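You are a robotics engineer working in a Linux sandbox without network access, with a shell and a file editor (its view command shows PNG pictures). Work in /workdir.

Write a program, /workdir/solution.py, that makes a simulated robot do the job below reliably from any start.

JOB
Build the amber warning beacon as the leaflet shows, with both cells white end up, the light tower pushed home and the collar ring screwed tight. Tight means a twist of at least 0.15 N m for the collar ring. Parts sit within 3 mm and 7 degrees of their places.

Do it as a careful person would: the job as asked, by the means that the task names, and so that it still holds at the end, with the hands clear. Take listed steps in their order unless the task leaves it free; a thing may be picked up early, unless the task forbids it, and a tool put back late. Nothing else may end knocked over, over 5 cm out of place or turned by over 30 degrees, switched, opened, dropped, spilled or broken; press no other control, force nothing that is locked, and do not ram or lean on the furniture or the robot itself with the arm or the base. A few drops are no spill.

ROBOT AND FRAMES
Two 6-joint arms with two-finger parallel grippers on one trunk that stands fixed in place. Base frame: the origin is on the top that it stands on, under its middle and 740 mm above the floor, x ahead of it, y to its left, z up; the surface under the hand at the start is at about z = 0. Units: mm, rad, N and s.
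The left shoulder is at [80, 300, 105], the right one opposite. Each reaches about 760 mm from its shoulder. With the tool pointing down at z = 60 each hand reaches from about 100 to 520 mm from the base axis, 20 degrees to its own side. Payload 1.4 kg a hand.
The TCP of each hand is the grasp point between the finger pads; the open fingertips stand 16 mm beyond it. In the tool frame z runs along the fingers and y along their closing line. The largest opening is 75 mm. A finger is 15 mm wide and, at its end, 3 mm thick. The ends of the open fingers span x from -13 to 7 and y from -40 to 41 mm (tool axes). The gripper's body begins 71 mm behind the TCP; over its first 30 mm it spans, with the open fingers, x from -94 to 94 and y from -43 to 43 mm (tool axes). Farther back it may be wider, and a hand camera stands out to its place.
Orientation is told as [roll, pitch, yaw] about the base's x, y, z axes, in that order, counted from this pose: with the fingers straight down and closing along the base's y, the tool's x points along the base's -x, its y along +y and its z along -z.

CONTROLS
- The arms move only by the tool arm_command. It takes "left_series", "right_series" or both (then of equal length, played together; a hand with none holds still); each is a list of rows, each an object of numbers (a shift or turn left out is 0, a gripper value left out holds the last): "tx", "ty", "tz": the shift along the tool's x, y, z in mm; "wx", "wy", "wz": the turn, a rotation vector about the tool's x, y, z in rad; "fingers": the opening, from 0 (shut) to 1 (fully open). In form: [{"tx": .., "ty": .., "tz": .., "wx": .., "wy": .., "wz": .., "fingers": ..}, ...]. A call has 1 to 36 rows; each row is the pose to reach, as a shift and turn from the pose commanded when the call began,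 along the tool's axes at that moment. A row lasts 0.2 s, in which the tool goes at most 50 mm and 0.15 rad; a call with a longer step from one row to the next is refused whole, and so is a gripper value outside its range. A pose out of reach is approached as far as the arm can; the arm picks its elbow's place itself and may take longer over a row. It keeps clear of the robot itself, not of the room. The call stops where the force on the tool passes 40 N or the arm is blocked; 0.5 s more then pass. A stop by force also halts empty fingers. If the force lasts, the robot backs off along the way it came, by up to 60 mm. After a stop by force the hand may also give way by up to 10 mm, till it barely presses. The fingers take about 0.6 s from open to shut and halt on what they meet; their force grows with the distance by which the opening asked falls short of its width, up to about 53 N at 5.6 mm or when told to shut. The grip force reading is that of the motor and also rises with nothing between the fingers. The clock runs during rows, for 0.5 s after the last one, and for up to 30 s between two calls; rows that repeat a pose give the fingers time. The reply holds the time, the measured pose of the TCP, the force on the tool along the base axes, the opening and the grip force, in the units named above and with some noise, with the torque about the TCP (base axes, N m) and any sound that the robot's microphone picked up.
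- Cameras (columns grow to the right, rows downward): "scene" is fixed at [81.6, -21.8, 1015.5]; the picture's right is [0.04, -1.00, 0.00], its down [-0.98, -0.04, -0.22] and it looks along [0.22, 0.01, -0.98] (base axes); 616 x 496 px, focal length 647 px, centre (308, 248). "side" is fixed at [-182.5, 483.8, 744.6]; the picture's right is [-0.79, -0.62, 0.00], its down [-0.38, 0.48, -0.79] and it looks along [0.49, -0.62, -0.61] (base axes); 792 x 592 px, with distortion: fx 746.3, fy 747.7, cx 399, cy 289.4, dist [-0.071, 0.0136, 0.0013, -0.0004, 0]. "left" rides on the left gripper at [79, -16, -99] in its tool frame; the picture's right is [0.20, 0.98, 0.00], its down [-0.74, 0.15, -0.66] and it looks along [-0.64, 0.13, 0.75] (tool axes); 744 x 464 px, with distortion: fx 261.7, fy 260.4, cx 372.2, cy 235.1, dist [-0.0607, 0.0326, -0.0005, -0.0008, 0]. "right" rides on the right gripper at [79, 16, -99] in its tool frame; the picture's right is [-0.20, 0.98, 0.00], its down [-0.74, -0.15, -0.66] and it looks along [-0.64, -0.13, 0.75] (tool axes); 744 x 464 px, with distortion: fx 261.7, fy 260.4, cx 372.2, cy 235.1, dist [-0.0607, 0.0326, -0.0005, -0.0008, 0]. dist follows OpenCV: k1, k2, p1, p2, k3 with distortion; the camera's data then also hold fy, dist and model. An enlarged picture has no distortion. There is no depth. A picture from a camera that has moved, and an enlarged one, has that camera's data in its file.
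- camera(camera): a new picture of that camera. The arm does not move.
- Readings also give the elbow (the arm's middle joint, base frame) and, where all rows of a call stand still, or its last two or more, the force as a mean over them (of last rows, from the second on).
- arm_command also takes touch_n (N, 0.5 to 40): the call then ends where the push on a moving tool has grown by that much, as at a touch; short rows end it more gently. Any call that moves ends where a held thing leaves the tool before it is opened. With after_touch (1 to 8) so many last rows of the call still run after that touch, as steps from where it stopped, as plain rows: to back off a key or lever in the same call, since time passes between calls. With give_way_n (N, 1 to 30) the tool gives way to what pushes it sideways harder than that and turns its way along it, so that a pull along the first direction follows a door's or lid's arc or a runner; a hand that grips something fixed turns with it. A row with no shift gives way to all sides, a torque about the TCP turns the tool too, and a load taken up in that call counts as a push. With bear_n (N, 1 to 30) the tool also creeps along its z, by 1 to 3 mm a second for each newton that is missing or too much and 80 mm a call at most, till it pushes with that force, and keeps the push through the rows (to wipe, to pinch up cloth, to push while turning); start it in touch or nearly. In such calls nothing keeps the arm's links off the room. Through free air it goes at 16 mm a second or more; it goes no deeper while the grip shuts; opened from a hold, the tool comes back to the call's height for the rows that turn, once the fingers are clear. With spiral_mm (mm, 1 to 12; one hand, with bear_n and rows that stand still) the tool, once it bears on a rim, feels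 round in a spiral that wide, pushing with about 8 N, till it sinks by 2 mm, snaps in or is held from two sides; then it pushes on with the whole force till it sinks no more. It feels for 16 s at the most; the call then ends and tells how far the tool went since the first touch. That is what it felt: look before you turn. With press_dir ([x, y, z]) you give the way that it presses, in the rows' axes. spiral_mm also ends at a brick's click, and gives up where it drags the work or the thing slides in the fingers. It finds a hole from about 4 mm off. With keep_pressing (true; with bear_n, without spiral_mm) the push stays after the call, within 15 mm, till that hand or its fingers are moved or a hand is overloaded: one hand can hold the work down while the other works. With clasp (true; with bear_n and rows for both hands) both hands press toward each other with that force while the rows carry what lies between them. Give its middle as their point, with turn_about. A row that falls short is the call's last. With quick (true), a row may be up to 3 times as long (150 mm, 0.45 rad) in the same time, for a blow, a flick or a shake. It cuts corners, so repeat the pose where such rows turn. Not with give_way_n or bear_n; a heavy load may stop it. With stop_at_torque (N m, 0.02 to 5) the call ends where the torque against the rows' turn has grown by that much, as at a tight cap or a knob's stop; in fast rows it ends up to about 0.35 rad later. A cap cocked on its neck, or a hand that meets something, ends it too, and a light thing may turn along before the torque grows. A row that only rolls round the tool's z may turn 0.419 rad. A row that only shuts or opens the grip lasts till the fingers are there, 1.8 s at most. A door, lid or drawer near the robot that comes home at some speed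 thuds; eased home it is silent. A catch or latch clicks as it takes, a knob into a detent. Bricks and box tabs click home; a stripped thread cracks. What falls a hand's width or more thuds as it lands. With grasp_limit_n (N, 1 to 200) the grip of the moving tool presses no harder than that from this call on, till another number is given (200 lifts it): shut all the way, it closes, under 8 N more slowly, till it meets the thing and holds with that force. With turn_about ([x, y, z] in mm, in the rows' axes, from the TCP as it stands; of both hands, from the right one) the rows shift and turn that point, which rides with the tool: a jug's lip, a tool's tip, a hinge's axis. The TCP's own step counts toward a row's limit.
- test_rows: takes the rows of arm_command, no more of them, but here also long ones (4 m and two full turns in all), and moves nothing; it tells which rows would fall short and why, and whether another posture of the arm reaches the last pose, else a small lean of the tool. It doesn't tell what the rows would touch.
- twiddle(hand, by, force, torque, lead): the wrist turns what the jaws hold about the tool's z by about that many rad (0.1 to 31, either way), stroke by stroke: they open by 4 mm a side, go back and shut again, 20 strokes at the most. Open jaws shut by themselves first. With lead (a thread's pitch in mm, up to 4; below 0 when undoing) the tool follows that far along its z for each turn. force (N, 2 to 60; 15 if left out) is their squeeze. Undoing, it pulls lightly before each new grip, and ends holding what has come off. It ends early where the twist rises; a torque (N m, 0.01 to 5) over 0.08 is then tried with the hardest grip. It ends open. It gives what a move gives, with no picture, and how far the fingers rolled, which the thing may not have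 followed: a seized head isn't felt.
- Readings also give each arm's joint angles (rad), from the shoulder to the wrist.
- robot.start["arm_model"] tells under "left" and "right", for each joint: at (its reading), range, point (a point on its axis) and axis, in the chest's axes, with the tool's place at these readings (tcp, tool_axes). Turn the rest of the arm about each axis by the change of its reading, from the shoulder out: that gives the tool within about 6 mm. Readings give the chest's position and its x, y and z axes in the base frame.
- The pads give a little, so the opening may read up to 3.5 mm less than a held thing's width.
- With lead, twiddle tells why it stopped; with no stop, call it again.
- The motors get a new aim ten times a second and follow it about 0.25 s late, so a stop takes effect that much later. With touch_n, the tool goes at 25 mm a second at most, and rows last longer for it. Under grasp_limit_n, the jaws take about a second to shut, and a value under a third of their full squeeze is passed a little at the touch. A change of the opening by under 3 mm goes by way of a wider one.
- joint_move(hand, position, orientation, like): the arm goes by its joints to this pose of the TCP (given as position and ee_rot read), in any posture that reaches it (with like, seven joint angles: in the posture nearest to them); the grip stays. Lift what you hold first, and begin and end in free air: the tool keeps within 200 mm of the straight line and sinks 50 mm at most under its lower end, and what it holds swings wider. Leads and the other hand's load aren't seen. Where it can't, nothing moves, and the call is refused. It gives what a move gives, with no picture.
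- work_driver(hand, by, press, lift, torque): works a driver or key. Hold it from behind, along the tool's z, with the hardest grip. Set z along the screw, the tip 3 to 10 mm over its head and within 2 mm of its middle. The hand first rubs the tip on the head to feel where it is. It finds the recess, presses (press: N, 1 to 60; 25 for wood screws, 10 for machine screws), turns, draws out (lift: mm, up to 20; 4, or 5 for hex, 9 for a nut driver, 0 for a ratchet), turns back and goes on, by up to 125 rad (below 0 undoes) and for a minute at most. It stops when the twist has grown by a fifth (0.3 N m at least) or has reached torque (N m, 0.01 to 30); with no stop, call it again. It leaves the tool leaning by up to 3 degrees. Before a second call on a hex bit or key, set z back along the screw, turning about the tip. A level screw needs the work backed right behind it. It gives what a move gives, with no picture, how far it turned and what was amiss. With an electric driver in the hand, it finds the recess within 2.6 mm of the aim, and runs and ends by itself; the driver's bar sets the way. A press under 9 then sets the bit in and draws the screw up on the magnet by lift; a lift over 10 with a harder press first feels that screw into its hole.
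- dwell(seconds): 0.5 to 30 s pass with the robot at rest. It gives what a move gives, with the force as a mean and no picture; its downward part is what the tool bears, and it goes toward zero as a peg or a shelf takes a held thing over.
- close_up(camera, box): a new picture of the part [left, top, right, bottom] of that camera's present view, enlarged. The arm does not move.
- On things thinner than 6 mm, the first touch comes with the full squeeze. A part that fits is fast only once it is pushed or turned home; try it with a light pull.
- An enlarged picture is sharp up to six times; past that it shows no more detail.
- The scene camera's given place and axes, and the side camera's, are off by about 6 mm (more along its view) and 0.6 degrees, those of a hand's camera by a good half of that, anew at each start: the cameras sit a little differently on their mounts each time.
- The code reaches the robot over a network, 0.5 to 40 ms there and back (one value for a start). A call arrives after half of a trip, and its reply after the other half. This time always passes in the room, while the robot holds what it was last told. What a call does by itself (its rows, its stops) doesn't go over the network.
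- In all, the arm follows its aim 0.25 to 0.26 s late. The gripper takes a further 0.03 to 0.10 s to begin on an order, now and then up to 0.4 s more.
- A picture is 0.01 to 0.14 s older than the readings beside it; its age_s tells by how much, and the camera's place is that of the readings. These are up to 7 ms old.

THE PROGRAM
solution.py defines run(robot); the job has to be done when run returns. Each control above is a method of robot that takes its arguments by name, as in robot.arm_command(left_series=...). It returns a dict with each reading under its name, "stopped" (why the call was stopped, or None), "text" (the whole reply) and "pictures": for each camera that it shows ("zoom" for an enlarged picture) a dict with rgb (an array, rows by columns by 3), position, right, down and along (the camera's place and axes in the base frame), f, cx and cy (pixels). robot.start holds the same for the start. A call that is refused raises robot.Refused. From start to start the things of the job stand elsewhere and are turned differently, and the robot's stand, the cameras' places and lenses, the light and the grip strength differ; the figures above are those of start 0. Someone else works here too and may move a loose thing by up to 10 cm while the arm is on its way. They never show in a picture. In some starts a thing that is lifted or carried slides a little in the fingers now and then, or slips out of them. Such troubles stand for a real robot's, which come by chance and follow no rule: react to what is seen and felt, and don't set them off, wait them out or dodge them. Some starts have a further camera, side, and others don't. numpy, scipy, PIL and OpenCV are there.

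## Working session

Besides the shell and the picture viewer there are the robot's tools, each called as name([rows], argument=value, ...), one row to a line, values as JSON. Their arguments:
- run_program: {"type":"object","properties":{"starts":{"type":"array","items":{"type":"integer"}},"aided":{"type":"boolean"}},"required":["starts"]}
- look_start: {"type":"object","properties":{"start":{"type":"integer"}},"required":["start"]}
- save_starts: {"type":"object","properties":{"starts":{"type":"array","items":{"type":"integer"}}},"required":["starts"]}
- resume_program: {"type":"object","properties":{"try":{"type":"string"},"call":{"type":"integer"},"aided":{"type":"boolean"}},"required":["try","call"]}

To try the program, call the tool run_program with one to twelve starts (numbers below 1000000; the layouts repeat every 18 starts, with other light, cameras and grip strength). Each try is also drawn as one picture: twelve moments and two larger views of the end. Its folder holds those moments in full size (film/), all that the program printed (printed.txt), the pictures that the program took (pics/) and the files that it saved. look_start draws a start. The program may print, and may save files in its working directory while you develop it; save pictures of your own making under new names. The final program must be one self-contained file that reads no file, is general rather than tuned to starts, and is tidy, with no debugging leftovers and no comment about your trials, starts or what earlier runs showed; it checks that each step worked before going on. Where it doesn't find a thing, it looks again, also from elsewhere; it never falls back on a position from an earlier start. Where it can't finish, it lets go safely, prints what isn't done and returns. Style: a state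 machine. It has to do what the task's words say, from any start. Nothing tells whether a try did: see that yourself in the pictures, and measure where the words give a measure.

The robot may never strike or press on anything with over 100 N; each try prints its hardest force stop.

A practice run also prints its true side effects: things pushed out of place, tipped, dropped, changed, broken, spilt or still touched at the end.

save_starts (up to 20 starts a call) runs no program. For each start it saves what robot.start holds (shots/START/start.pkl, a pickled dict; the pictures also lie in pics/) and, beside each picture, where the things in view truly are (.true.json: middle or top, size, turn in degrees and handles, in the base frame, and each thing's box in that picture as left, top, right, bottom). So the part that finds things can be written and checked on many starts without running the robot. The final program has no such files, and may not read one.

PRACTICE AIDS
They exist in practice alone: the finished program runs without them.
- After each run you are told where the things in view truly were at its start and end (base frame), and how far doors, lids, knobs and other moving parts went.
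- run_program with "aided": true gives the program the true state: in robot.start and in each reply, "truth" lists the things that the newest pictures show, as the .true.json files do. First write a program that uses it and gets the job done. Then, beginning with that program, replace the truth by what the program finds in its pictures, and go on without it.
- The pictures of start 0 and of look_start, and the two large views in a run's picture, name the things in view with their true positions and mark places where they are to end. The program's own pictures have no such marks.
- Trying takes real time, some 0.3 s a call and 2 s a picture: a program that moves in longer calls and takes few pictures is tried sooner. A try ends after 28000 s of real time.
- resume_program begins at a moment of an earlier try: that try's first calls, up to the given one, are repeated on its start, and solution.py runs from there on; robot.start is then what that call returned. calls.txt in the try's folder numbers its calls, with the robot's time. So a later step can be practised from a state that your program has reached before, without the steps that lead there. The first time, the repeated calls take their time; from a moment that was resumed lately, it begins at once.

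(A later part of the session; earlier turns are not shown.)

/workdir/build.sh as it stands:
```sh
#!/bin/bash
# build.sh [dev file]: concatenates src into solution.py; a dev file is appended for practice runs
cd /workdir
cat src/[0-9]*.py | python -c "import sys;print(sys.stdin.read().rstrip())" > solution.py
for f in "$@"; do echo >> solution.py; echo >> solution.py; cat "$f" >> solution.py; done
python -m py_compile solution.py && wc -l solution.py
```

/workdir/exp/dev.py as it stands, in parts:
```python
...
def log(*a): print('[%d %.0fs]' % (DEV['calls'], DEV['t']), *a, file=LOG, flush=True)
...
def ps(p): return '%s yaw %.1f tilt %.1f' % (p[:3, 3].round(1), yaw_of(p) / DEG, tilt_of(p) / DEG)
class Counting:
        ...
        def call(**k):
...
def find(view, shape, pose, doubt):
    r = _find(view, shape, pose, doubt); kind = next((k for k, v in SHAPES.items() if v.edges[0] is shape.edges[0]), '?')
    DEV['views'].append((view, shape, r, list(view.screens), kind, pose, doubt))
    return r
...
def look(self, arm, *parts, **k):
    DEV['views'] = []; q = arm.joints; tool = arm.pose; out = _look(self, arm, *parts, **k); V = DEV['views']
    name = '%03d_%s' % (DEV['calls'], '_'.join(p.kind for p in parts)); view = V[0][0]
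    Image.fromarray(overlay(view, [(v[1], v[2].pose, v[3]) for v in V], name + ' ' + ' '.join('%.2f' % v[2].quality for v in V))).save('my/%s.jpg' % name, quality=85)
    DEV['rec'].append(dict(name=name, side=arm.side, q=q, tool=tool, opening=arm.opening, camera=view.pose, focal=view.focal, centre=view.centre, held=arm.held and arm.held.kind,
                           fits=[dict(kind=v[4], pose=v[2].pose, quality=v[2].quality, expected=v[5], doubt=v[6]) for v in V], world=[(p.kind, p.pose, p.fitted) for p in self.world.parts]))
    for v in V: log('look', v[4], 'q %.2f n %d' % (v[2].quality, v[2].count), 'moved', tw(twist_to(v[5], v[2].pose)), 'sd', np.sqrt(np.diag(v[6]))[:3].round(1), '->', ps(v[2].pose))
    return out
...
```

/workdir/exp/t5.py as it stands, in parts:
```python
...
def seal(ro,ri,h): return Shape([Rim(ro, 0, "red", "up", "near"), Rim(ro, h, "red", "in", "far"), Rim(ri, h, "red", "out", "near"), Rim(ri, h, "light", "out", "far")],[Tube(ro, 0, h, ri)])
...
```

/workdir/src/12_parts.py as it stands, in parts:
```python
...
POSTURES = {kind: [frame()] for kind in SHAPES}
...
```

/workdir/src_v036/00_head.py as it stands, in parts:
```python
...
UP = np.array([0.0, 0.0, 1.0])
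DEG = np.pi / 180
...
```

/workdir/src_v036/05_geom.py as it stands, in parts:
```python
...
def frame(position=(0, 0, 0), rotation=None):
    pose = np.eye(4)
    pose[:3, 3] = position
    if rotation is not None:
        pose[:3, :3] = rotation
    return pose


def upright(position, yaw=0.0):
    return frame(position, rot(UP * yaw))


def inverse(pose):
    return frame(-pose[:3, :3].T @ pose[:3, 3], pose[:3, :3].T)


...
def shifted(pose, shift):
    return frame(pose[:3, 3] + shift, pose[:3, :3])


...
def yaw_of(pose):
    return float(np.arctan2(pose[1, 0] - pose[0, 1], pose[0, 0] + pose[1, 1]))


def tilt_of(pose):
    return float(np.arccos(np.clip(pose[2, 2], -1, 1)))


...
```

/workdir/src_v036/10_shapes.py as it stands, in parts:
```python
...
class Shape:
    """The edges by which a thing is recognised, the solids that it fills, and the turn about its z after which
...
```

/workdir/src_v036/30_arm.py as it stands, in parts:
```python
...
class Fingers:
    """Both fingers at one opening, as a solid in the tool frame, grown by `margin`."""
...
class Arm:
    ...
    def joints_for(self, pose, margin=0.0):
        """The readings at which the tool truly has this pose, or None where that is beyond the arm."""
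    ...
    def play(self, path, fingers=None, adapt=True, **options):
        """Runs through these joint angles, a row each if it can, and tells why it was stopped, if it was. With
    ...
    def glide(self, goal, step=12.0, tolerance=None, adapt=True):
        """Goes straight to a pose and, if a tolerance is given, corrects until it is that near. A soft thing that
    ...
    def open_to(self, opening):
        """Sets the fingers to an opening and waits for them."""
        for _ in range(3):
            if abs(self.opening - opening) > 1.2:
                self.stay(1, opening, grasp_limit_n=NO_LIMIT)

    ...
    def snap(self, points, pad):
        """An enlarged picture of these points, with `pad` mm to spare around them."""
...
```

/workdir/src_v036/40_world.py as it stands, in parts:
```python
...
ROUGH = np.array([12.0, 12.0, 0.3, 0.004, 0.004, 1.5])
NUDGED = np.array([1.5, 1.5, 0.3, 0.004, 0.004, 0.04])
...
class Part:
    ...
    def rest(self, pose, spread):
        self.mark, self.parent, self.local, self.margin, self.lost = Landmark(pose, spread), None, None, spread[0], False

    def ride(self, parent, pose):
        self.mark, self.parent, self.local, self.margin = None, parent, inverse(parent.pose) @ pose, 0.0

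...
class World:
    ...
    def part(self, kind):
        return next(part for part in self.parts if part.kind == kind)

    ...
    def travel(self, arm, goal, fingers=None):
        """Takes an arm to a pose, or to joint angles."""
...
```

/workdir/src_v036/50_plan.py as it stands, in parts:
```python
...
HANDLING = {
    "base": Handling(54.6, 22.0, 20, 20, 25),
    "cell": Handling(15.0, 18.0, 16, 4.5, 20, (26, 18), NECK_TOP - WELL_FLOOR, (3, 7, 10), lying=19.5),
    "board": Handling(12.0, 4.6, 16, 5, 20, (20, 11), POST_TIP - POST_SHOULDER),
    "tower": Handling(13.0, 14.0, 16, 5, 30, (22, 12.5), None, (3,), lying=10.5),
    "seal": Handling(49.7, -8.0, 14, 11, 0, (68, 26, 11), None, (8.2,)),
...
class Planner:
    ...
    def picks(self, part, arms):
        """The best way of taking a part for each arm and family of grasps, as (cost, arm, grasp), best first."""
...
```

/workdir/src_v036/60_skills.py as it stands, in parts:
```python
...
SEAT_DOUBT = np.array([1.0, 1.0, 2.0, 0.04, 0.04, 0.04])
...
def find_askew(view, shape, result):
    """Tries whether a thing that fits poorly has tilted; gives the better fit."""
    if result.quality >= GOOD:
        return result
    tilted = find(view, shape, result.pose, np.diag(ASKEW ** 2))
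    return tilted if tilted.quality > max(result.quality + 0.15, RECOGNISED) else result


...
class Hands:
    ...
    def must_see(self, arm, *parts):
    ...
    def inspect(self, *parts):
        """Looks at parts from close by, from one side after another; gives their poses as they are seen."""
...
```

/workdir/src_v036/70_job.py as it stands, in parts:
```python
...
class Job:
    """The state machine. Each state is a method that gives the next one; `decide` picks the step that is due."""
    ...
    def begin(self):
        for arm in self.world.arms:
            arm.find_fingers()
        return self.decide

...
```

```bash
cd /workdir; for k in 2 10; do echo == $k; grep 'RES\|Error' runs/038_start$k/log.txt | sed 's/^.*RES //' | sort -k1,1 -k2,2n | cut -c1-130; done
```

```text
== 2
below 49.40 slid 1.4s 49.3/12.3 | 1.5s 49.7/2.7 | 0.9s 49.7/2.8 -> up 4.5 slid 3.2 49.3 1.5 tilt 2
limit 49.00 slid 1.3s 49.0/10.3 | 1.4s 49.3/2.6 -> up 3.4 slid 3.5 49.0 0.2 tilt 3
plain 49.00 slid 1.2s 49.3/2.4 | 0.9s 49.3/3.0 -> up 2.3 slid 0.7 49.3 1.2 tilt 1
plain 49.10 slid 2.0s 49.3/3.3 | 0.9s 49.3/2.9 -> up 4.5 slid 3.6 49.3 3.0 tilt 4
ramp 49.00 slid 3.0s 49.3/2.1 | 0.9s 49.3/2.7 -> up 4.0 slid 2.3 49.3 0.6 tilt 3
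ramp 49.10 slid 3.5s 50.8/0.1 | 1.0s 49.7/3.8 -> up 4.3 slid 4.3 49.7 3.3 tilt 7
ring is not on its holder [ 293.7 -223.9   23.8] yaw -4.5 tilt 17.9
== 10
below 49.20 slid 2.1s 48.5/10.2 | 1.4s 49.2/1.9 | 0.9s 49.2/2.3 -> up 0.5 slid 0.5 48.8 0.6 tilt 0
below 49.30 none 2.1s 48.5/10.0 | 1.4s 50.2/0.9 | 0.9s 50.2/0.1 -> up 0.7 slid 0.3 50.2 0.1 tilt 0
below 49.30 slid 1.6s 48.5/10.2 | 1.5s 49.5/2.9 | 0.9s 49.5/2.7 -> up 0.5 slid 0.3 49.2 0.7 tilt 0
below 49.30 slid 2.1s 48.5/10.2 | 1.6s 49.5/2.4 | 0.9s 49.5/2.4 -> up 0.7 slid 0.4 49.2 0.5 tilt 0
below 49.30 slid 2.1s 48.5/9.7 | 1.5s 51.2/0.9 | 0.9s 49.2/2.3 -> up 0.7 slid 0.4 48.8 0.9 tilt 0
below 49.40 none 1.4s 48.8/6.9 | 1.4s 50.2/1.0 | 0.9s 50.2/0.9 -> up 0.8 slid 0.3 49.8 0.2 tilt 0
below 49.40 none 1.6s 48.8/5.6 | 1.5s 49.5/1.1 | 0.9s 49.5/0.7 -> up 0.6 slid 0.5 49.2 0.1 tilt 0
below 49.40 none 2.2s 48.5/10.5 | 1.5s 50.5/0.4 | 0.9s 49.8/1.5 -> up 0.7 slid 0.4 49.5 1.4 tilt 0
below 49.40 slid 1.5s 48.8/6.0 | 1.0s 49.2/2.1 | 0.9s 49.2/1.9 -> up 1.3 slid -0.0 49.2 2.1 tilt 1
below 49.40 slid 2.1s 48.5/10.4 | 1.4s 49.5/2.0 | 0.9s 49.5/2.0 -> up 0.6 slid 0.4 49.2 0.5 tilt 0
below 49.40 slid 2.1s 48.5/9.5 | 1.7s 49.5/1.6 | 0.9s 49.5/2.6 -> up 0.9 slid 0.3 49.5 1.3 tilt 0
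below 49.50 none 1.4s 48.8/6.3 | 1.4s 49.8/1.3 | 0.9s 49.8/1.5 -> up 0.7 slid 0.5 49.5 0.0 tilt 1
below 49.50 none 2.2s 48.5/10.2 | 1.4s 50.5/1.1 | 0.9s 50.5/1.5 -> up 1.0 slid 0.5 50.2 0.1 tilt 0
limit 48.60 slid 2.3s 48.8/1.9 | 1.0s 48.8/2.2 -> up 0.7 slid 0.4 48.8 1.9 tilt 1
limit 48.70 none 5.8s 52.8/2.1 | 0.9s 52.8/1.3 -> up 0.5 slid 0.4 48.8 1.6 tilt 0
limit 48.70 slid 5.8s 52.8/1.8 | 0.9s 52.8/1.6 -> up 0.5 slid 0.4 48.8 0.1 tilt 0
limit 48.80 none 1.3s 50.2/1.4 | 0.9s 50.2/1.1 -> up 0.9 slid 0.3 51.5 0.0 tilt 0
limit 48.80 none 5.9s 53.5/1.4 | 0.9s 53.5/1.4 -> up 0.4 slid 0.4 49.5 1.2 tilt 0
limit 48.80 slid 1.2s 52.8/1.6 | 0.9s 52.8/1.7 -> up 0.2 slid -0.4 48.8 1.3 tilt 2
limit 48.80 slid 5.9s 53.5/1.5 | 0.9s 53.5/2.2 -> up 0.5 slid 0.5 49.5 0.6 tilt 0
limit 48.90 none 1.4s 50.5/1.1 | 0.9s 50.5/1.4 -> up 0.6 slid 0.6 48.8 4.0 tilt 0
limit 48.90 none 1.8s 49.2/0.5 | 0.9s 49.2/1.3 -> up 0.6 slid 0.4 49.2 0.1 tilt 0
limit 48.90 none 5.8s 53.1/1.4 | 0.9s 53.1/1.2 -> up 0.3 slid 0.4 48.8 0.5 tilt 0
limit 49.00 none 1.4s 50.5/1.7 | 0.9s 50.5/0.9 -> up 0.3 slid 0.5 49.2 2.3 tilt 1
limit 49.00 slid 1.4s 49.5/0.1 | 0.9s 49.5/0.8 -> up 2.9 slid 1.4 49.5 0.8 tilt 0
limit 49.10 none 1.4s 48.5/6.3 | 1.4s 48.8/1.4 -> up 0.7 slid 0.4 48.8 1.4 tilt 1
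plain 49.00 slid 1.2s 49.2/2.4 | 0.9s 49.2/1.7 -> up 0.6 slid 0.4 48.8 0.8 tilt 0
plain 49.00 slid 5.8s 49.2/2.0 | 0.9s 49.2/1.8 -> up 3.0 slid 0.8 49.2 0.9 tilt 1
plain 49.10 none 1.6s 49.2/1.0 | 0.9s 49.2/1.2 -> up 0.8 slid 0.5 49.2 0.8 tilt 0
plain 49.10 slid 1.0s 49.5/1.3 | 0.9s 49.5/1.3 -> up 1.1 slid -1.2 49.5 1.3 tilt 5
plain 49.10 slid 1.2s 49.2/1.3 | 0.9s 49.2/1.6 -> up 1.1 slid 0.5 48.8 1.2 tilt 0
plain 49.10 slid 1.3s 49.5/1.5 | 0.9s 49.5/1.6 -> up 0.5 slid 0.4 49.2 0.2 tilt 0
plain 49.20 none 0.9s 49.2/1.7 | 0.9s 49.2/1.3 -> up 0.7 slid 0.4 49.2 0.4 tilt 0
plain 49.20 none 1.2s 49.2/0.8 | 0.9s 49.2/0.7 -> up 0.2 slid 0.5 49.2 0.6 tilt 0
plain 49.20 none 1.3s 49.8/0.7 | 0.9s 49.8/1.2 -> up 0.9 slid 0.5 49.5 0.2 tilt 0
plain 49.20 slid 1.0s 49.5/1.6 | 0.9s 49.5/1.8 -> up 0.7 slid 0.4 49.2 0.1 tilt 0
plain 49.20 slid 1.2s 49.8/2.9 | 1.0s 49.8/3.1 -> up 0.6 slid 0.2 49.2 0.8 tilt 1
plain 49.30 none 1.2s 49.5/0.2 | 0.9s 49.5/0.3 -> up 0.3 slid 0.5 49.2 0.1 tilt 0
plain 49.30 none 1.2s 49.5/0.8 | 0.9s 49.5/1.1 -> up 0.6 slid 0.5 49.2 0.6 tilt 0
ramp 48.90 slid 2.6s 48.8/2.3 | 0.9s 48.8/2.0 -> up 0.5 slid 0.4 48.8 1.7 tilt 0
ramp 48.90 slid 2.6s 49.8/7.0 | 0.9s 49.8/6.8 -> up 0.5 slid 0.3 48.8 2.1 tilt 1
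ramp 48.90 slid 3.0s 48.8/2.0 | 0.9s 48.8/2.2 -> up 0.6 slid -0.0 48.8 2.6 tilt 1
ramp 49.00 none 2.5s 49.5/0.1 | 0.9s 49.5/0.0 -> up 0.8 slid 0.6 49.5 0.0 tilt 0
ramp 49.00 none 2.6s 49.2/0.1 | 0.9s 49.2/0.3 -> up 0.9 slid 0.6 49.2 0.1 tilt 0
ramp 49.00 none 2.6s 49.2/0.2 | 0.9s 49.2/0.3 -> up 0.6 slid 0.3 49.2 0.2 tilt 0
ramp 49.00 slid 2.9s 49.5/2.7 | 1.0s 49.5/2.4 -> up 0.1 slid 0.4 49.2 0.8 tilt 0
ramp 49.00 slid 3.0s 49.2/0.9 | 0.9s 49.2/0.6 -> up 1.9 slid 0.3 49.2 0.8 tilt 0
ramp 49.00 slid 3.0s 49.2/2.1 | 0.9s 49.2/1.8 -> up 0.6 slid 0.4 49.2 1.1 tilt 0
ramp 49.10 none 2.6s 49.8/0.9 | 0.9s 49.8/1.0 -> up 0.5 slid 0.4 49.8 0.1 tilt 0
ramp 49.10 none 3.2s 49.2/0.1 | 0.9s 49.2/0.0 -> up 2.0 slid 1.5 49.2 0.1 tilt 1
ramp 49.10 slid 3.5s 49.8/1.5 | 0.9s 49.8/1.9 -> up 0.6 slid 0.0 49.5 0.9 tilt 0
ramp 49.20 none 3.1s 49.5/1.1 | 0.9s 49.5/1.1 -> up 0.6 slid 0.3 49.5 0.8 tilt 0
```

```bash
cd /workdir; sed -n '25,75p' runs/038_start10/log.txt | cut -c1-170; grep -c . runs/038_start10/log.txt
```

```text
[18 16s]    arm r 3  F [0.8, 0.2, 0.3] T [0.0, 0.06, -0.01] w 64.0 0.2  
[19 17s]    arm r 1  F [-0.3, 0.4, 1.0] T [0.04, 0.0, 0.02] w 64.0 0.2  
[20 18s]    arm r 1  F [0.0, 0.0, 1.2] T [0.04, -0.01, -0.02] w 64.0 0.0  
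[21 18s]    arm r 1  F [-0.5, -0.3, 1.0] T [0.01, 0.01, 0.0] w 64.0 0.1  
[22 18s] look seal q 0.99 n 173 moved [-0.57  0.65 -0.34] [ 0.1 -0.1 -0. ] sd [1.6 1.5 1.5] -> [ 302.2 -166.    24.7] yaw -0.6 tilt 0.2
[23 24s]    arm r 1  F [1.2, -0.1, 2.0] T [0.02, 0.03, 0.02] w 49.2 2.0  
[24 25s]    arm r 2  F [-0.6, -0.4, 1.9] T [0.04, 0.04, 0.05] w 49.2 1.8  
[25 26s]    arm r 2  F [-0.4, -0.2, -0.7] T [0.0, -0.01, -0.01] w 49.2 0.9  
[26 26s] look seal q 0.95 n 149 moved [ 0.76  0.42 -0.75] [ 0.8 -0.6 -0. ] sd [2.3 1.5 2.5] -> [ 301.9 -165.7   26.9] yaw -0.6 tilt 0.8
[26 26s] RES plain 49.00 slid 5.8s 49.2/2.0 | 0.9s 49.2/1.8 -> up 3.0 slid 0.8 49.2 0.9 tilt 1
[27 27s]    arm r 1  F [-1.4, -1.3, -0.4] T [-0.01, -0.02, 0.01] w 49.2 1.5  
[28 28s]    arm r 2 {'grasp_limit_n': 200} F [0.4, -0.4, 0.4] T [0.03, -0.03, 0.0] w 56.4 0.0  
[29 29s]    arm r 1  F [1.7, 0.1, 2.3] T [0.07, 0.06, 0.0] w 56.4 0.1  
[30 29s] look seal q 0.98 n 168 moved [0.53 0.58 0.  ] [ 0.2 -0.1  0. ] sd [7.5 6.8 1.6] -> [ 303.1 -166.2   24.6] yaw 0.3 tilt 0.3
[31 32s]    arm r 8  F [0.8, 1.2, 2.8] T [0.0, 0.03, -0.02] w 49.2 0.9  
[32 33s]    arm r 2  F [-0.2, 1.2, 1.5] T [0.01, 0.06, -0.01] w 49.2 0.6  
[33 34s]    arm r 2  F [0.9, 0.1, 0.0] T [0.0, -0.03, -0.01] w 49.2 0.8  
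[34 34s] look seal q 0.96 n 151 moved [-0.21  0.87 -0.39] [ 0.  -0.4  0. ] sd [2.3 1.5 2.5] -> [ 300.5 -166.    26.3] yaw 0.4 tilt 0.0
[34 34s] RES ramp 49.00 slid 3.0s 49.2/0.9 | 0.9s 49.2/0.6 -> up 1.9 slid 0.3 49.2 0.8 tilt 0
[35 35s]    arm r 2 {'grasp_limit_n': 200} F [-0.6, -0.5, -0.3] T [0.02, -0.01, 0.02] w 56.4 0.0  
[36 36s]    arm r 2  F [-0.6, -1.2, 2.9] T [0.03, 0.02, -0.04] w 56.4 0.1  
[37 36s] look seal q 0.99 n 171 moved [-1.25 -0.53 -0.44] [ 0.2 -0.1  0. ] sd [4.3 4.3 1.6] -> [ 301.3 -167.3   24.2] yaw 0.3 tilt 0.2
[38 37s]    arm r 1 {'grasp_limit_n': 2} F [0.4, 0.3, 2.4] T [-0.03, -0.01, -0.01] w 49.5 0.1  
[39 38s]    arm r 2  F [0.6, 0.7, 3.0] T [0.0, 0.0, 0.0] w 49.5 0.8  
[40 39s]    arm r 2  F [0.0, -0.5, -0.7] T [0.02, 0.01, 0.01] w 49.5 0.8  
[41 39s] look seal q 0.96 n 152 moved [ 1.2   1.41 -1.05] [-0.2 -0.5  0. ] sd [2.3 1.5 2.5] -> [ 301.  -165.7   25.8] yaw 0.3 tilt 0.4
[41 39s] RES limit 49.00 slid 1.4s 49.5/0.1 | 0.9s 49.5/0.8 -> up 2.9 slid 1.4 49.5 0.8 tilt 0
[42 40s]    arm r 2 {'grasp_limit_n': 200} F [-0.5, -0.4, 0.4] T [0.02, 0.0, -0.03] w 56.4 0.0  
[43 41s]    arm r 2  F [-0.1, 1.3, 1.3] T [0.0, -0.03, 0.05] w 56.4 0.1  
[44 42s]    arm r 1  F [2.3, 0.9, 2.8] T [0.04, -0.02, 0.03] w 56.4 0.0  
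[45 43s]    arm r 1  F [0.3, 2.5, 3.2] T [-0.05, 0.0, 0.02] w 56.4 0.1  
[46 43s]    arm r 1  F [0.6, 1.5, 2.2] T [-0.04, 0.0, 0.02] w 56.4 0.1  
[47 44s]    arm r 1  F [-0.9, 0.3, 1.7] T [-0.04, -0.03, -0.05] w 56.4 0.1  
[48 44s] look seal q 0.98 n 168 moved [-0.79  0.2  -0.22] [0.1 0.  0. ] sd [3.9 3.9 1.6] -> [ 301.7 -166.6   24.4] yaw 0.3 tilt 0.2
[49 46s]    arm r 1 {'grasp_limit_n': 8} F [-0.5, -0.5, 1.6] T [0.03, -0.01, 0.0] w 48.8 6.0  
[50 47s]    arm r 2  F [0.2, -0.2, 1.5] T [-0.02, 0.02, 0.0] w 49.2 2.1  
[51 48s]    arm r 2  F [-0.5, 0.4, 2.0] T [0.02, -0.02, 0.0] w 49.2 1.9  
[52 48s]    arm r 2  F [0.4, 0.4, -1.1] T [0.03, -0.02, 0.02] w 49.2 2.1  
[53 48s] look seal q 0.96 n 154 moved [ 0.41 -0.1  -0.06] [ 0.5 -0.4 -0. ] sd [2.3 1.5 2.5] -> [ 301.  -168.    25.8] yaw 0.2 tilt 0.5
[53 48s] RES below 49.40 slid 1.5s 48.8/6.0 | 1.0s 49.2/2.1 | 0.9s 49.2/1.9 -> up 1.3 slid -0.0 49.2 2.1 tilt 1
[54 50s]    arm r 2 {'grasp_limit_n': 200} F [-0.1, 0.6, -1.0] T [0.02, 0.0, 0.02] w 56.1 0.1  
[55 51s]    arm r 2  F [-1.4, 0.2, 0.8] T [0.09, 0.0, 0.01] w 56.1 0.1  
[56 51s]    arm r 1  F [0.1, -1.0, 2.4] T [0.02, 0.01, -0.02] w 56.1 0.2  
[57 52s]    arm r 1  F [-1.3, -0.4, 2.2] T [0.08, 0.01, -0.02] w 56.1 0.2  
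[58 53s]    arm r 1  F [-0.8, 0.0, 3.0] T [0.06, 0.06, 0.0] w 56.1 0.1  
[59 54s]    arm r 1  F [-2.2, -0.8, 3.1] T [0.02, 0.03, 0.02] w 56.1 0.1  
[60 54s]    arm r 1  F [0.3, 0.4, 3.6] T [0.03, 0.02, 0.02] w 56.1 0.0  
[61 54s] look seal q 0.99 n 172 moved [-1.42 -0.29 -0.01] [ 0.2 -0.1 -0. ] sd [3.7 3.7 1.6] -> [ 301.1 -167.1   24.6] yaw 0.3 tilt 0.2
[62 55s]    arm r 1  F [-0.5, -0.5, 2.1] T [0.0, 0.01, 0.04] w 49.5 1.3  
[63 56s]    arm r 2  F [-0.5, -0.7, 2.8] T [-0.01, -0.01, 0.02] w 49.5 1.3  
[64 57s]    arm r 2  F [-0.3, -0.3, -1.5] T [-0.03, 0.0, 0.02] w 49.5 1.3  
551
```

```bash
cd /workdir && grep 'look seal' runs/038_start10/log.txt | awk 'NR%12==1' | cut -c1-170; cat src/35_calib.py
```

```text
[5 2s] look seal q 1.00 n 172 moved [ 0.59 10.41 -0.81] [ 1.4 -2.4 -0. ] sd [15.8 16.2  7.3] -> [ 304.6 -157.6   24.2] yaw -0.0 tilt 2.8
[48 44s] look seal q 0.98 n 168 moved [-0.79  0.2  -0.22] [0.1 0.  0. ] sd [3.9 3.9 1.6] -> [ 301.7 -166.6   24.4] yaw 0.3 tilt 0.2
[112 95s] look seal q 0.99 n 172 moved [ 0.89  0.28 -0.23] [ 0.1 -0.2 -0. ] sd [3.5 3.5 1.6] -> [ 303.4 -166.5   24.4] yaw 0.3 tilt 0.2
[157 133s] look seal q 0.98 n 168 moved [-0.32 -0.71 -0.01] [ 0.1 -0.  -0. ] sd [3.4 3.4 1.5] -> [ 302.2 -167.5   24.6] yaw 0.3 tilt 0.2
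[203 170s] look seal q 0.95 n 164 moved [-0.15 -0.27 -0.44] [ 0.1 -0.1 -0. ] sd [3.4 3.4 1.5] -> [ 302.4 -167.    24.2] yaw 0.3 tilt 0.2
[266 227s] look seal q 0.98 n 169 moved [-0.32 -0.34 -0.29] [ 0.  -0.2 -0. ] sd [3.4 3.4 1.5] -> [ 302.2 -167.1   24.3] yaw 0.3 tilt 0.2
[311 268s] look seal q 0.98 n 168 moved [-0.74 -0.49 -0.45] [-0.  -0.1 -0. ] sd [3.4 3.4 1.5] -> [ 301.8 -167.3   24.2] yaw 0.3 tilt 0.1
[364 317s] look seal q 0.98 n 169 moved [-1.54 -1.14 -0.67] [ 0.1  0.1 -0. ] sd [3.3 3.3 1.5] -> [ 301.  -167.9   24. ] yaw 0.3 tilt 0.2
[435 378s] look seal q 0.96 n 165 moved [-1.62 -1.14 -0.3 ] [ 0.1  0.1 -0. ] sd [3.3 3.3 1.5] -> [ 300.9 -167.9   24.3] yaw 0.3 tilt 0.1
[486 425s] look seal q 0.97 n 166 moved [-2.18 -1.47 -0.47] [ 0.2  0.1 -0. ] sd [3.3 3.3 1.5] -> [ 300.3 -168.2   24.1] yaw 0.3 tilt 0.2
# ---------------------------------------------------------------- calibration

POSE_NOISE = np.r_[[0.7] * 3, [0.25 * DEG] * 3]
UNKNOWN = np.r_[[40.0] * 3, [0.5] * 3]


def fit_noise(result, eye):
    """The covariance of a fitted pose. Its distance from the eye hangs on the exact size of its outline."""
    depth = np.r_[0.004 * (result.pose[:3, 3] - eye), 0, 0, 0]
    return 4 * np.linalg.inv(result.information + np.diag(UNKNOWN ** -2.0)) + np.outer(depth, depth)


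class Landmark:
    """A thing for as long as it stays put: its best pose, and the first guess with its deviations."""

    def __init__(self, pose, spread):
        self.pose, self.guess, self.spread = pose, pose, np.asarray(spread, float)


class Calibration:
    """Finds the errors of both arms and the poses of landmarks from all that the hand cameras have seen."""

    def __init__(self, arms):
        self.arms, self.sightings, self.landmarks = arms, [], []
        self.covariance = None
        self.solve()

    def add(self, arm, landmark, result):
        if landmark not in self.landmarks:
            self.landmarks.append(landmark)
        pose = arm.pose
        lever = np.eye(6)
        lever[:3, 3:] = -cross_matrix(result.pose[:3, 3] - pose[:3, 3])
        noise = fit_noise(result, arm.camera[:3, 3]) + (lever * POSE_NOISE ** 2) @ lever.T
        self.sightings.append((arm, arm.joints, inverse(arm.camera) @ result.pose, np.linalg.inv(noise), landmark))
        self.solve()

    def columns(self, item):
        if item in self.arms:
            return 18 * self.arms.index(item) + np.arange(18)
        return 18 * len(self.arms) + 6 * self.landmarks.index(item) + np.arange(6)

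    def solve(self):
        for turn in range(4 if len(self.sightings) < 12 else 2):
            size = 18 * len(self.arms) + 6 * len(self.landmarks)
            normal, gradient = np.zeros((size, size)), np.zeros(size)

            def weigh(columns, jacobian, residual, weight):
                normal[np.ix_(columns, columns)] += jacobian.T @ weight @ jacobian
                gradient[columns] += jacobian.T @ weight @ residual

            for arm in self.arms:
                weigh(self.columns(arm), np.eye(18), arm.errors, np.diag(ARM_ERRORS ** -2.0))
                tip = arm.pose_at(arm.home)[:3, 3]
                weigh(self.columns(arm), arm.error_jacobian(arm.home, tip)[:3], tip - arm.chain(arm.home)[0][:3, 3],
                      np.eye(3) / 7.0 ** 2)
            for mark in self.landmarks:
                weigh(self.columns(mark), np.eye(6), twist_to(mark.guess, mark.pose), np.diag(mark.spread ** -2.0))
            for index, (arm, q, seen, weight, mark) in enumerate(self.sightings):
                pose = arm.pose_at(q) @ arm.mount @ seen
                residual = twist_to(mark.pose, pose)
                fresh = turn == 0 and index == len(self.sightings) - 1
                trust = 1.0 if fresh else 1 / (1 + residual @ weight @ residual / 16)
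                weigh(np.r_[self.columns(arm), self.columns(mark)],
                      np.hstack([arm.error_jacobian(q, pose[:3, 3]), -np.eye(6)]), residual, trust * weight)
            self.covariance = np.linalg.inv(normal)
            step = -self.covariance @ gradient
            for arm in self.arms:
                arm.errors = arm.errors + step[self.columns(arm)]
            for mark in self.landmarks:
                mark.pose = nudged(mark.pose, step[self.columns(mark)])

    def doubt(self, arm, landmark):
        """The covariance of a landmark's pose as this arm's camera will see it now."""
        jacobian, columns = arm.error_jacobian(arm.joints, landmark.pose[:3, 3]), self.columns(arm)
        own = np.diag(4 * POSE_NOISE ** 2)
        if landmark in self.landmarks:
            jacobian, columns = np.hstack([jacobian, -np.eye(6)]), np.r_[columns, self.columns(landmark)]
        else:
            own = own + np.diag(landmark.spread ** 2)
        return jacobian @ self.covariance[np.ix_(columns, columns)] @ jacobian.T + own
```

```bash
cd /workdir
cat > exp/e10.py <<'E'
POSTURES['seal']=POSTURES['seal'][:1]; HANDLING['seal'].tips=-6.3
PROT=['plain','plain','plain','below']
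def run(robot):
    job=Job(Counting(robot)); H=job.hands; arm=H.arms[0]; seal=job.world.part('seal'); link=H.link
    def rows(ws,**k):
        t=DEV['t']; r=link.call('arm_command',right_series=[dict(fingers=float(w/75)) for w in ws],**k)
        if r['stopped']: arm.command=arm.reading
        return '%.1fs %s/%s%s'%(DEV['t']-t,arm.opening,arm.grip_force,' STOP' if r['stopped'] else '')
    try:
        job.begin(); T=robot.start['truth']; T=T['things'] if isinstance(T,dict) else T
        for kind,name in (('seal','seal ring'),('base','beacon base'),('lens','amber lens')):
            c=next((t['centre'] for t in T if t['name']==name),None)
            if c: job.world.part(kind).rest(frame([c[0],c[1],25 if kind=='seal' else 0]),ROUGH)
        H.inspect(seal)
        cost,_,grasp=H.planner.picks(seal,[arm])[0]; home=upright(seal.pose[:3,3],yaw_of(seal.pose))
        H.world.travel(arm,shifted(seal.pose@grasp.local,UP*grasp.rise),grasp.opening); arm.open_to(grasp.opening)
        pose=upright(H.must_see(arm,seal)[0][:3,3],yaw_of(home)); arm.glide(shifted(pose@grasp.local,UP*4))
        home=upright(H.must_see(arm,seal)[0][:3,3],yaw_of(home))
        C=dict.fromkeys(PROT,49.0); C['below']=49.4; rng=np.random.default_rng(1)
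        for n in range(36):
            p=PROT[n%4]; c=C[p]
            arm.glide(home@grasp.local,step=3,tolerance=0.8); pose,=H.must_see(arm,seal); z0=arm.pose[2,3]; before=inverse(arm.pose)@pose; fz=link.reply['right_force'][2]
            if abs(pose[2,3]-home[2,3])>1.5 or tilt_of(pose)>0.12: log('RES ring is not on its holder',ps(pose)); break
            for _ in range(5):
                if p=='plain': o=[rows([c])]
                if p=='below': o=[rows([0],grasp_limit_n=8),rows([c,c],grasp_limit_n=200)]
                o.append(rows([c,c]))
                if arm.grip_force<3.3: break
                c=C[p]=c+0.1; rows([56,56])
            seal.ride(arm,pose); arm.held=seal; H.grip=seal.local; start=arm.pose; f0=arm.grip_force
            arm.glide(shifted(start,UP*14),step=45,adapt=False)
            up=arm.pose[2,3]-z0; f=arm.grip_force; best=None
            view=arm.snap(seal.points,14); view.screens=[(Shape([],[Fingers(arm.opening,1.2)]),arm.pose)]
            best=max((find_askew(view,seal.shape,find(view,seal.shape,shifted(seal.pose,-UP*d),np.diag(SEAT_DOUBT**2))) for d in (0,4,8,up)),key=lambda r:r.quality)
            seal.local=H.grip=inverse(arm.pose)@best.pose; slid=seal.local[2,3]-before[2,3]
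            res='GOOD' if slid<3 else 'none' if slid>up-1.5 and f0<1.6 else 'slid'; more=''
            if slid<up-5:
                here=arm.pose; q=arm.joints
                for _ in range(2): arm.play([arm.joints_for(shifted(here,UP*25)),arm.joints_for(shifted(here,[12,10,20])),q],adapt=False)
                got,=H.look(arm,seal,astray=3); more='shaken %.1f %s %s'%(99 if got is None else seal.local[2,3]-before[2,3],arm.opening,arm.grip_force)
                if got is not None:
                    for h in (6,1.5): arm.glide(shifted(upright(home[:3,3],yaw_of(seal.pose)),UP*h)@inverse(seal.local),step=4,tolerance=1.0 if h>2 else None)
            log('RES',p,'%.2f'%c,res,'fz %.1f'%fz,' | '.join(o),'-> up %.1f slid %.1f'%(up,slid),arm.opening,f,'tilt %.0f q %.2f'%(tilt_of(best.pose)/DEG,best.quality),more)
            C[p]+={'none':-.1,'slid':.1,'GOOD':rng.choice([-.03,.03])}[res]
            arm.held=None; rows([58,58],grasp_limit_n=200); seal.rest(home,NUDGED*2); seal.margin=0
    except Exception: log(traceback.format_exc()); print(traceback.format_exc()[-300:])
E
./build.sh exp/dev.py exp/e10.py
```

```text
2495 solution.py
```

run_program(starts=[146,10,17], aided=true)

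```text
start 146: the program ran to its end; ended at 59 s after 69 calls; force stops 0; side effects: none; picture: runs/039_start146/film.png
truly, at the start (base frame, mm): beacon base middle [307.0, -328.0, 37.0], turned -73.0 degrees; blue cell middle [472.0, -148.0, 14.0], turned 168.0 degrees; round flasher board middle [353.0, -83.0, 6.0], turned -21.0 degrees; seal ring middle [296.0, -224.0, 27.0], turned 85.0 degrees; amber lens middle [265.0, -416.0, 31.0], turned 176.0 degrees; light tower middle [384.0, -449.0, 7.0], turned 46.0 degrees; collar ring middle [192.0, -312.0, 10.0], turned -55.0 degrees; parts holder middle [334.0, -228.0, 15.0], turned -95.0 degrees; red lens middle [388.0, 160.0, 22.0], turned -94.0 degrees; light bar base middle [273.0, 205.0, 16.0], turned -90.0 degrees; leaflet middle [539.0, -443.0, 133.0], turned -94.0 degrees; leaflet middle [617.0, 205.0, 133.0], turned -90.0 degrees; flasher board middle [416.0, 64.0, 21.0], turned -90.0 degrees; flasher board middle [372.0, 64.0, 21.0], turned -90.0 degrees; parts holder middle [393.0, 40.0, 10.0], turned -90.0 degrees; flasher board middle [416.0, 16.0, 21.0], turned -90.0 degrees
truly, at the end (base frame, mm): beacon base middle [307.0, -328.0, 37.0], turned -73.0 degrees; blue cell middle [472.0, -148.0, 14.0], turned 168.0 degrees; round flasher board middle [353.0, -83.0, 6.0], turned -21.0 degrees; seal ring middle [303.0, -222.0, 27.0], turned 92.0 degrees; amber lens middle [265.0, -416.0, 31.0], turned 176.0 degrees; light tower middle [384.0, -449.0, 7.0], turned 46.0 degrees; collar ring middle [192.0, -312.0, 10.0], turned -55.0 degrees; parts holder middle [334.0, -228.0, 15.0], turned -95.0 degrees; red lens middle [388.0, 160.0, 22.0], turned -94.0 degrees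; light bar base middle [273.0, 205.0, 16.0], turned -90.0 degrees; leaflet middle [617.0, 205.0, 133.0], turned -90.0 degrees; flasher board middle [416.0, 64.0, 21.0], turned -90.0 degrees; flasher board middle [372.0, 64.0, 21.0], turned -90.0 degrees; flasher board middle [372.0, 16.0, 21.0], turned -90.0 degrees; speaker middle [273.0, 40.0, 9.0], turned 90.0 degrees; flasher board middle [416.0, 16.0, 21.0], turned -90.0 degrees

start 10: the program ran to its end; ended at 369 s after 429 calls; force stops 0; side effects: none; picture: runs/039_start10/film.png
truly, at the start (base frame, mm): beacon base middle [203.0, -420.0, 37.0], turned 20.0 degrees; blue cell middle [363.0, -70.0, 14.0], turned -124.0 degrees; blue cell middle [228.0, -169.0, 14.0], turned -173.0 degrees; round flasher board middle [380.0, -324.0, 6.0], turned 123.0 degrees; seal ring middle [304.0, -168.0, 27.0], turned 61.0 degrees; amber lens middle [302.0, -306.0, 31.0], turned 14.0 degrees; light tower middle [339.0, -447.0, 7.0], turned -161.0 degrees; collar ring middle [410.0, -428.0, 10.0], turned -65.0 degrees; red lens middle [388.0, 260.0, 22.0], turned -94.0 degrees; light bar base middle [273.0, 305.0, 16.0], turned -90.0 degrees; flasher board middle [416.0, 164.0, 21.0], turned -90.0 degrees; flasher board middle [372.0, 164.0, 21.0], turned -90.0 degrees; parts holder middle [338.0, -187.0, 15.0], turned -119.0 degrees; parts holder middle [393.0, 140.0, 10.0], turned -90.0 degrees; flasher board middle [416.0, 116.0, 21.0], turned -90.0 degrees; flasher board middle [372.0, 116.0, 21.0], turned -90.0 degrees
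truly, at the end (base frame, mm): beacon base middle [203.0, -420.0, 37.0], turned 20.0 degrees; blue cell middle [363.0, -70.0, 14.0], turned -124.0 degrees; blue cell middle [228.0, -169.0, 14.0], turned -173.0 degrees; round flasher board middle [380.0, -324.0, 6.0], turned 123.0 degrees; seal ring middle [310.0, -164.0, 27.0], turned 61.0 degrees; amber lens middle [302.0, -306.0, 31.0], turned 14.0 degrees; light tower middle [339.0, -447.0, 7.0], turned -161.0 degrees; collar ring middle [410.0, -428.0, 10.0], turned -65.0 degrees; parts holder middle [337.0, -187.0, 15.0], turned -119.0 degrees; red lens middle [388.0, 260.0, 22.0], turned -94.0 degrees; light bar base middle [273.0, 305.0, 16.0], turned -90.0 degrees; flasher board middle [416.0, 164.0, 21.0], turned -90.0 degrees; flasher board middle [372.0, 164.0, 21.0], turned -90.0 degrees; parts holder middle [393.0, 140.0, 10.0], turned -90.0 degrees; flasher board middle [416.0, 116.0, 21.0], turned -90.0 degrees; flasher board middle [372.0, 116.0, 21.0], turned -90.0 degrees

start 17: the program ran to its end; ended at 138 s after 156 calls; force stops 0; side effects: none; picture: runs/039_start17/film.png
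truly, at the start (base frame, mm): beacon base middle [159.0, -75.0, 37.0], turned 41.0 degrees; blue cell middle [337.0, 121.0, 14.0], turned -29.0 degrees; blue cell middle [302.0, -81.0, 14.0], turned 11.0 degrees; round flasher board middle [129.0, -171.0, 6.0], turned 140.0 degrees; seal ring middle [178.0, 57.0, 27.0], turned 102.0 degrees; amber lens middle [284.0, -286.0, 31.0], turned -70.0 degrees; light tower middle [378.0, -113.0, 7.0], turned 8.0 degrees; collar ring middle [303.0, -153.0, 10.0], turned 117.0 degrees; flasher board middle [366.0, 314.0, 21.0], turned -90.0 degrees; flasher board middle [366.0, 266.0, 21.0], turned -90.0 degrees; parts holder middle [343.0, 290.0, 10.0], turned -90.0 degrees; flasher board middle [322.0, 314.0, 21.0], turned -90.0 degrees; flasher board middle [322.0, 266.0, 21.0], turned -90.0 degrees; red lens middle [338.0, 410.0, 22.0], turned -94.0 degrees; leaflet middle [547.0, -203.0, 133.0], turned -89.0 degrees; speaker middle [223.0, 290.0, 9.0], turned 90.0 degrees
truly, at the end (base frame, mm): beacon base middle [159.0, -75.0, 37.0], turned 41.0 degrees; blue cell middle [337.0, 121.0, 14.0], turned -29.0 degrees; blue cell middle [302.0, -81.0, 14.0], turned 11.0 degrees; round flasher board middle [129.0, -171.0, 6.0], turned 140.0 degrees; seal ring middle [183.0, 56.0, 27.0], turned 110.0 degrees; amber lens middle [284.0, -286.0, 31.0], turned -70.0 degrees; light tower middle [378.0, -113.0, 7.0], turned 8.0 degrees; collar ring middle [303.0, -153.0, 10.0], turned 117.0 degrees; parts holder middle [215.0, 64.0, 15.0], turned -78.0 degrees; flasher board middle [366.0, 314.0, 21.0], turned -90.0 degrees; flasher board middle [366.0, 266.0, 21.0], turned -90.0 degrees; parts holder middle [343.0, 290.0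, 10.0], turned -90.0 degrees; flasher board middle [322.0, 314.0, 21.0], turned -90.0 degrees; flasher board middle [322.0, 266.0, 21.0], turned -90.0 degrees; red lens middle [338.0, 410.0, 22.0], turned -94.0 degrees; speaker middle [223.0, 290.0, 9.0], turned 90.0 degrees
```

```bash
cd /workdir; for k in 146 10 17; do echo == $k; grep 'RES\|Error' runs/039_start$k/log.txt | sed 's/^.*RES //' | sort -k1,1 -k2,2n | cut -c1-150; done
```

```text
== 146
plain 49.00 slid fz 0.0 1.2s 49.6/3.1 | 0.9s 49.6/2.8 -> up 12.8 slid 4.0 49.2 0.8 tilt 4 q 0.98 shaken 4.4 49.2 0.0
plain 49.10 slid fz 0.3 1.1s 49.6/2.8 | 0.9s 49.6/2.4 -> up 12.0 slid 8.4 49.2 0.5 tilt 6 q 0.94 
plain 49.20 slid fz 0.4 1.1s 49.6/3.1 | 0.9s 49.6/2.7 -> up 11.1 slid 5.3 49.2 0.6 tilt 1 q 0.97 shaken 10.5 49.2 0.0
ring is not on its holder [ 304.  -220.8   24.5] yaw -2.3 tilt 18.5
== 10
below 49.03 GOOD fz -0.6 2.2s 48.5/10.8 | 1.4s 48.8/0.7 | 0.9s 48.8/0.3 -> up 16.4 slid 2.1 48.8 0.6 tilt 1 q 0.92 shaken 2.1 48.8 1.1
below 49.06 none fz 0.6 2.4s 48.5/10.3 | 1.4s 49.2/0.1 | 0.9s 49.2/0.0 -> up 8.0 slid 7.3 49.2 0.1 tilt 0 q 0.97 
below 49.13 none fz -0.1 2.3s 48.5/10.1 | 1.4s 49.5/0.0 | 0.9s 49.5/0.2 -> up 13.9 slid 13.3 49.5 0.2 tilt 0 q 0.96 
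below 49.23 none fz 0.1 1.7s 48.2/10.9 | 1.4s 49.2/0.1 | 0.9s 49.2/0.0 -> up 12.8 slid 11.6 49.2 0.1 tilt 0 q 0.97 
below 49.30 GOOD fz -0.8 2.3s 48.8/10.7 | 1.4s 49.5/0.1 | 0.9s 49.5/0.5 -> up 9.4 slid 0.3 49.5 0.4 tilt 0 q 0.94 shaken 7.1 49.5 0.1
below 49.33 none fz 1.4 2.1s 48.5/10.2 | 1.4s 49.5/0.0 | 0.9s 49.5/0.0 -> up 14.2 slid 13.9 49.5 0.1 tilt 0 q 0.97 
below 49.40 none fz 1.0 1.7s 48.8/7.5 | 1.0s 49.5/0.1 | 0.9s 49.5/0.1 -> up 10.7 slid 10.4 49.5 0.0 tilt 0 q 0.96 
plain 48.75 GOOD fz 0.1 1.1s 48.8/2.6 | 0.9s 48.8/2.5 -> up 11.3 slid 2.2 48.2 0.7 tilt 0 q 0.93 shaken 6.5 48.2 0.1
plain 48.83 GOOD fz -0.1 0.9s 48.8/1.1 | 0.9s 48.8/1.2 -> up 7.8 slid -1.1 48.8 0.9 tilt 0 q 0.92 shaken -1.1 48.8 1.5
plain 48.83 GOOD fz -0.1 1.3s 48.8/3.1 | 0.9s 48.8/2.6 -> up 12.5 slid 2.2 48.5 1.1 tilt 5 q 0.95 shaken 6.9 48.5 1.1
plain 48.85 none fz -0.2 1.3s 48.8/0.1 | 0.9s 48.8/0.0 -> up 9.7 slid 9.5 48.8 0.1 tilt 0 q 0.97 
plain 48.86 GOOD fz -0.5 1.2s 48.8/1.5 | 0.9s 48.8/1.1 -> up 11.8 slid 1.3 48.8 0.8 tilt 1 q 0.95 shaken 2.5 48.8 1.5
plain 48.86 GOOD fz 0.3 1.0s 48.8/0.3 | 0.9s 48.8/1.1 -> up 11.4 slid -0.2 48.8 0.7 tilt 2 q 0.92 shaken -0.2 48.8 0.4
plain 48.89 GOOD fz 0.0 1.1s 48.8/0.4 | 0.9s 48.8/0.9 -> up 11.2 slid -0.5 48.8 0.1 tilt 2 q 0.93 shaken -0.5 48.8 0.2
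plain 48.90 slid fz -0.3 1.3s 48.8/1.5 | 0.9s 48.8/1.7 -> up 10.6 slid 7.6 48.5 0.6 tilt 1 q 0.98 
plain 48.92 GOOD fz -1.1 1.1s 48.8/0.2 | 0.9s 48.8/0.3 -> up 12.7 slid 0.6 48.8 0.7 tilt 2 q 0.94 shaken 0.6 48.8 0.2
plain 48.93 GOOD fz -0.4 1.3s 48.8/1.7 | 0.9s 48.8/1.1 -> up 10.8 slid 0.1 48.8 1.8 tilt 0 q 0.92 shaken 0.1 48.8 1.1
plain 48.93 none fz 0.1 1.1s 49.2/0.0 | 0.9s 49.2/0.1 -> up 10.4 slid 10.0 49.2 0.0 tilt 0 q 0.96 
plain 48.95 none fz -0.2 1.0s 48.8/0.0 | 0.9s 48.8/0.1 -> up 11.7 slid 11.5 48.8 0.0 tilt 1 q 0.98 
plain 48.96 GOOD fz 0.9 1.3s 48.8/1.3 | 0.9s 48.8/1.3 -> up 10.0 slid -0.2 48.8 0.6 tilt 2 q 0.94 shaken 5.5 48.8 0.5
plain 48.97 GOOD fz -0.5 1.4s 49.5/1.0 | 0.9s 49.5/1.3 -> up 10.9 slid -0.0 49.5 0.8 tilt 1 q 0.94 shaken -0.0 49.5 0.3
plain 48.97 GOOD fz 0.1 0.9s 49.2/0.9 | 0.9s 49.2/0.6 -> up 8.8 slid 0.3 49.2 0.1 tilt 0 q 0.94 shaken 1.8 49.2 1.1
plain 49.00 GOOD fz -0.4 5.8s 49.2/1.5 | 0.9s 49.2/1.6 -> up 8.6 slid 0.8 49.2 0.7 tilt 1 q 0.96 shaken 0.8 49.2 1.2
plain 49.00 GOOD fz -0.7 1.0s 49.2/2.7 | 0.9s 49.2/3.2 -> up 12.4 slid 1.5 49.2 1.4 tilt 1 q 0.94 shaken 1.5 48.8 1.0
plain 49.00 GOOD fz 0.0 1.3s 48.8/0.6 | 0.9s 48.8/0.7 -> up 11.0 slid 0.0 48.8 0.4 tilt 1 q 0.94 shaken 0.1 48.8 0.5
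plain 49.00 GOOD fz 0.7 5.7s 49.5/0.2 | 0.9s 49.5/0.9 -> up 9.0 slid 0.1 49.5 0.2 tilt 0 q 0.96 shaken 0.2 49.5 0.2
plain 49.00 none fz -0.6 1.1s 49.5/0.1 | 0.9s 49.5/0.0 -> up 12.3 slid 12.4 49.5 0.0 tilt 1 q 0.99 
plain 49.03 GOOD fz 0.1 1.2s 49.2/3.3 | 0.9s 49.2/2.9 -> up 11.1 slid 2.9 48.8 0.4 tilt 1 q 0.94 shaken 3.2 48.8 0.3
plain 49.03 none fz -0.3 1.2s 49.5/0.0 | 0.9s 49.5/0.0 -> up 12.5 slid 12.3 49.5 0.1 tilt 0 q 0.96 
ring is not on its holder [ 307.1 -163.4   24.8] yaw 0.6 tilt 18.8
== 17
below 49.40 slid fz 0.6 2.3s 49.1/6.6 | 1.0s 49.6/0.7 | 0.9s 49.6/1.0 -> up 13.6 slid 6.6 49.4 0.5 tilt 6 q 0.89 shaken 12.7 49.4 0.2
below 49.50 none fz 0.3 2.2s 48.8/6.2 | 1.3s 49.6/0.0 | 0.9s 49.6/0.1 -> up 7.3 slid 6.7 49.6 0.2 tilt 0 q 0.98 
plain 48.90 GOOD fz 0.1 1.2s 49.0/1.2 | 1.0s 49.0/0.6 -> up 5.7 slid -0.3 48.6 0.3 tilt 3 q 0.92 shaken 5.4 48.8 0.8
plain 48.93 GOOD fz 0.2 1.2s 49.0/2.2 | 0.9s 49.0/2.1 -> up 6.4 slid 2.0 48.6 0.5 tilt 0 q 0.94 
plain 49.00 slid fz 0.2 1.1s 49.4/3.0 | 1.0s 49.4/2.7 -> up 12.7 slid 13.1 49.0 0.0 tilt 0 q 0.99 
plain 49.03 none fz -0.4 1.0s 49.4/0.0 | 0.9s 49.4/0.0 -> up 11.1 slid 11.2 49.4 0.0 tilt 0 q 0.97 
plain 49.10 slid fz 0.3 1.2s 49.4/3.0 | 0.9s 49.4/2.4 -> up 10.6 slid 5.4 49.1 0.3 tilt 4 q 0.91 shaken 5.8 49.1 0.7
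plain 49.13 none fz 0.6 1.3s 49.4/0.0 | 0.9s 49.4/0.1 -> up 7.3 slid 7.2 49.4 0.0 tilt 0 q 0.98 
plain 49.20 GOOD fz -0.2 1.2s 49.6/2.6 | 0.9s 49.6/2.4 -> up 13.9 slid 2.8 49.1 0.8 tilt 1 q 0.89 shaken 11.4 49.1 0.1
plain 49.23 none fz 0.4 1.3s 49.4/0.1 | 0.9s 49.4/0.1 -> up 10.6 slid 10.9 49.4 0.0 tilt 0 q 0.97 
ring is not on its holder [180.5  58.4  24.1] yaw 0.9 tilt 18.2
```

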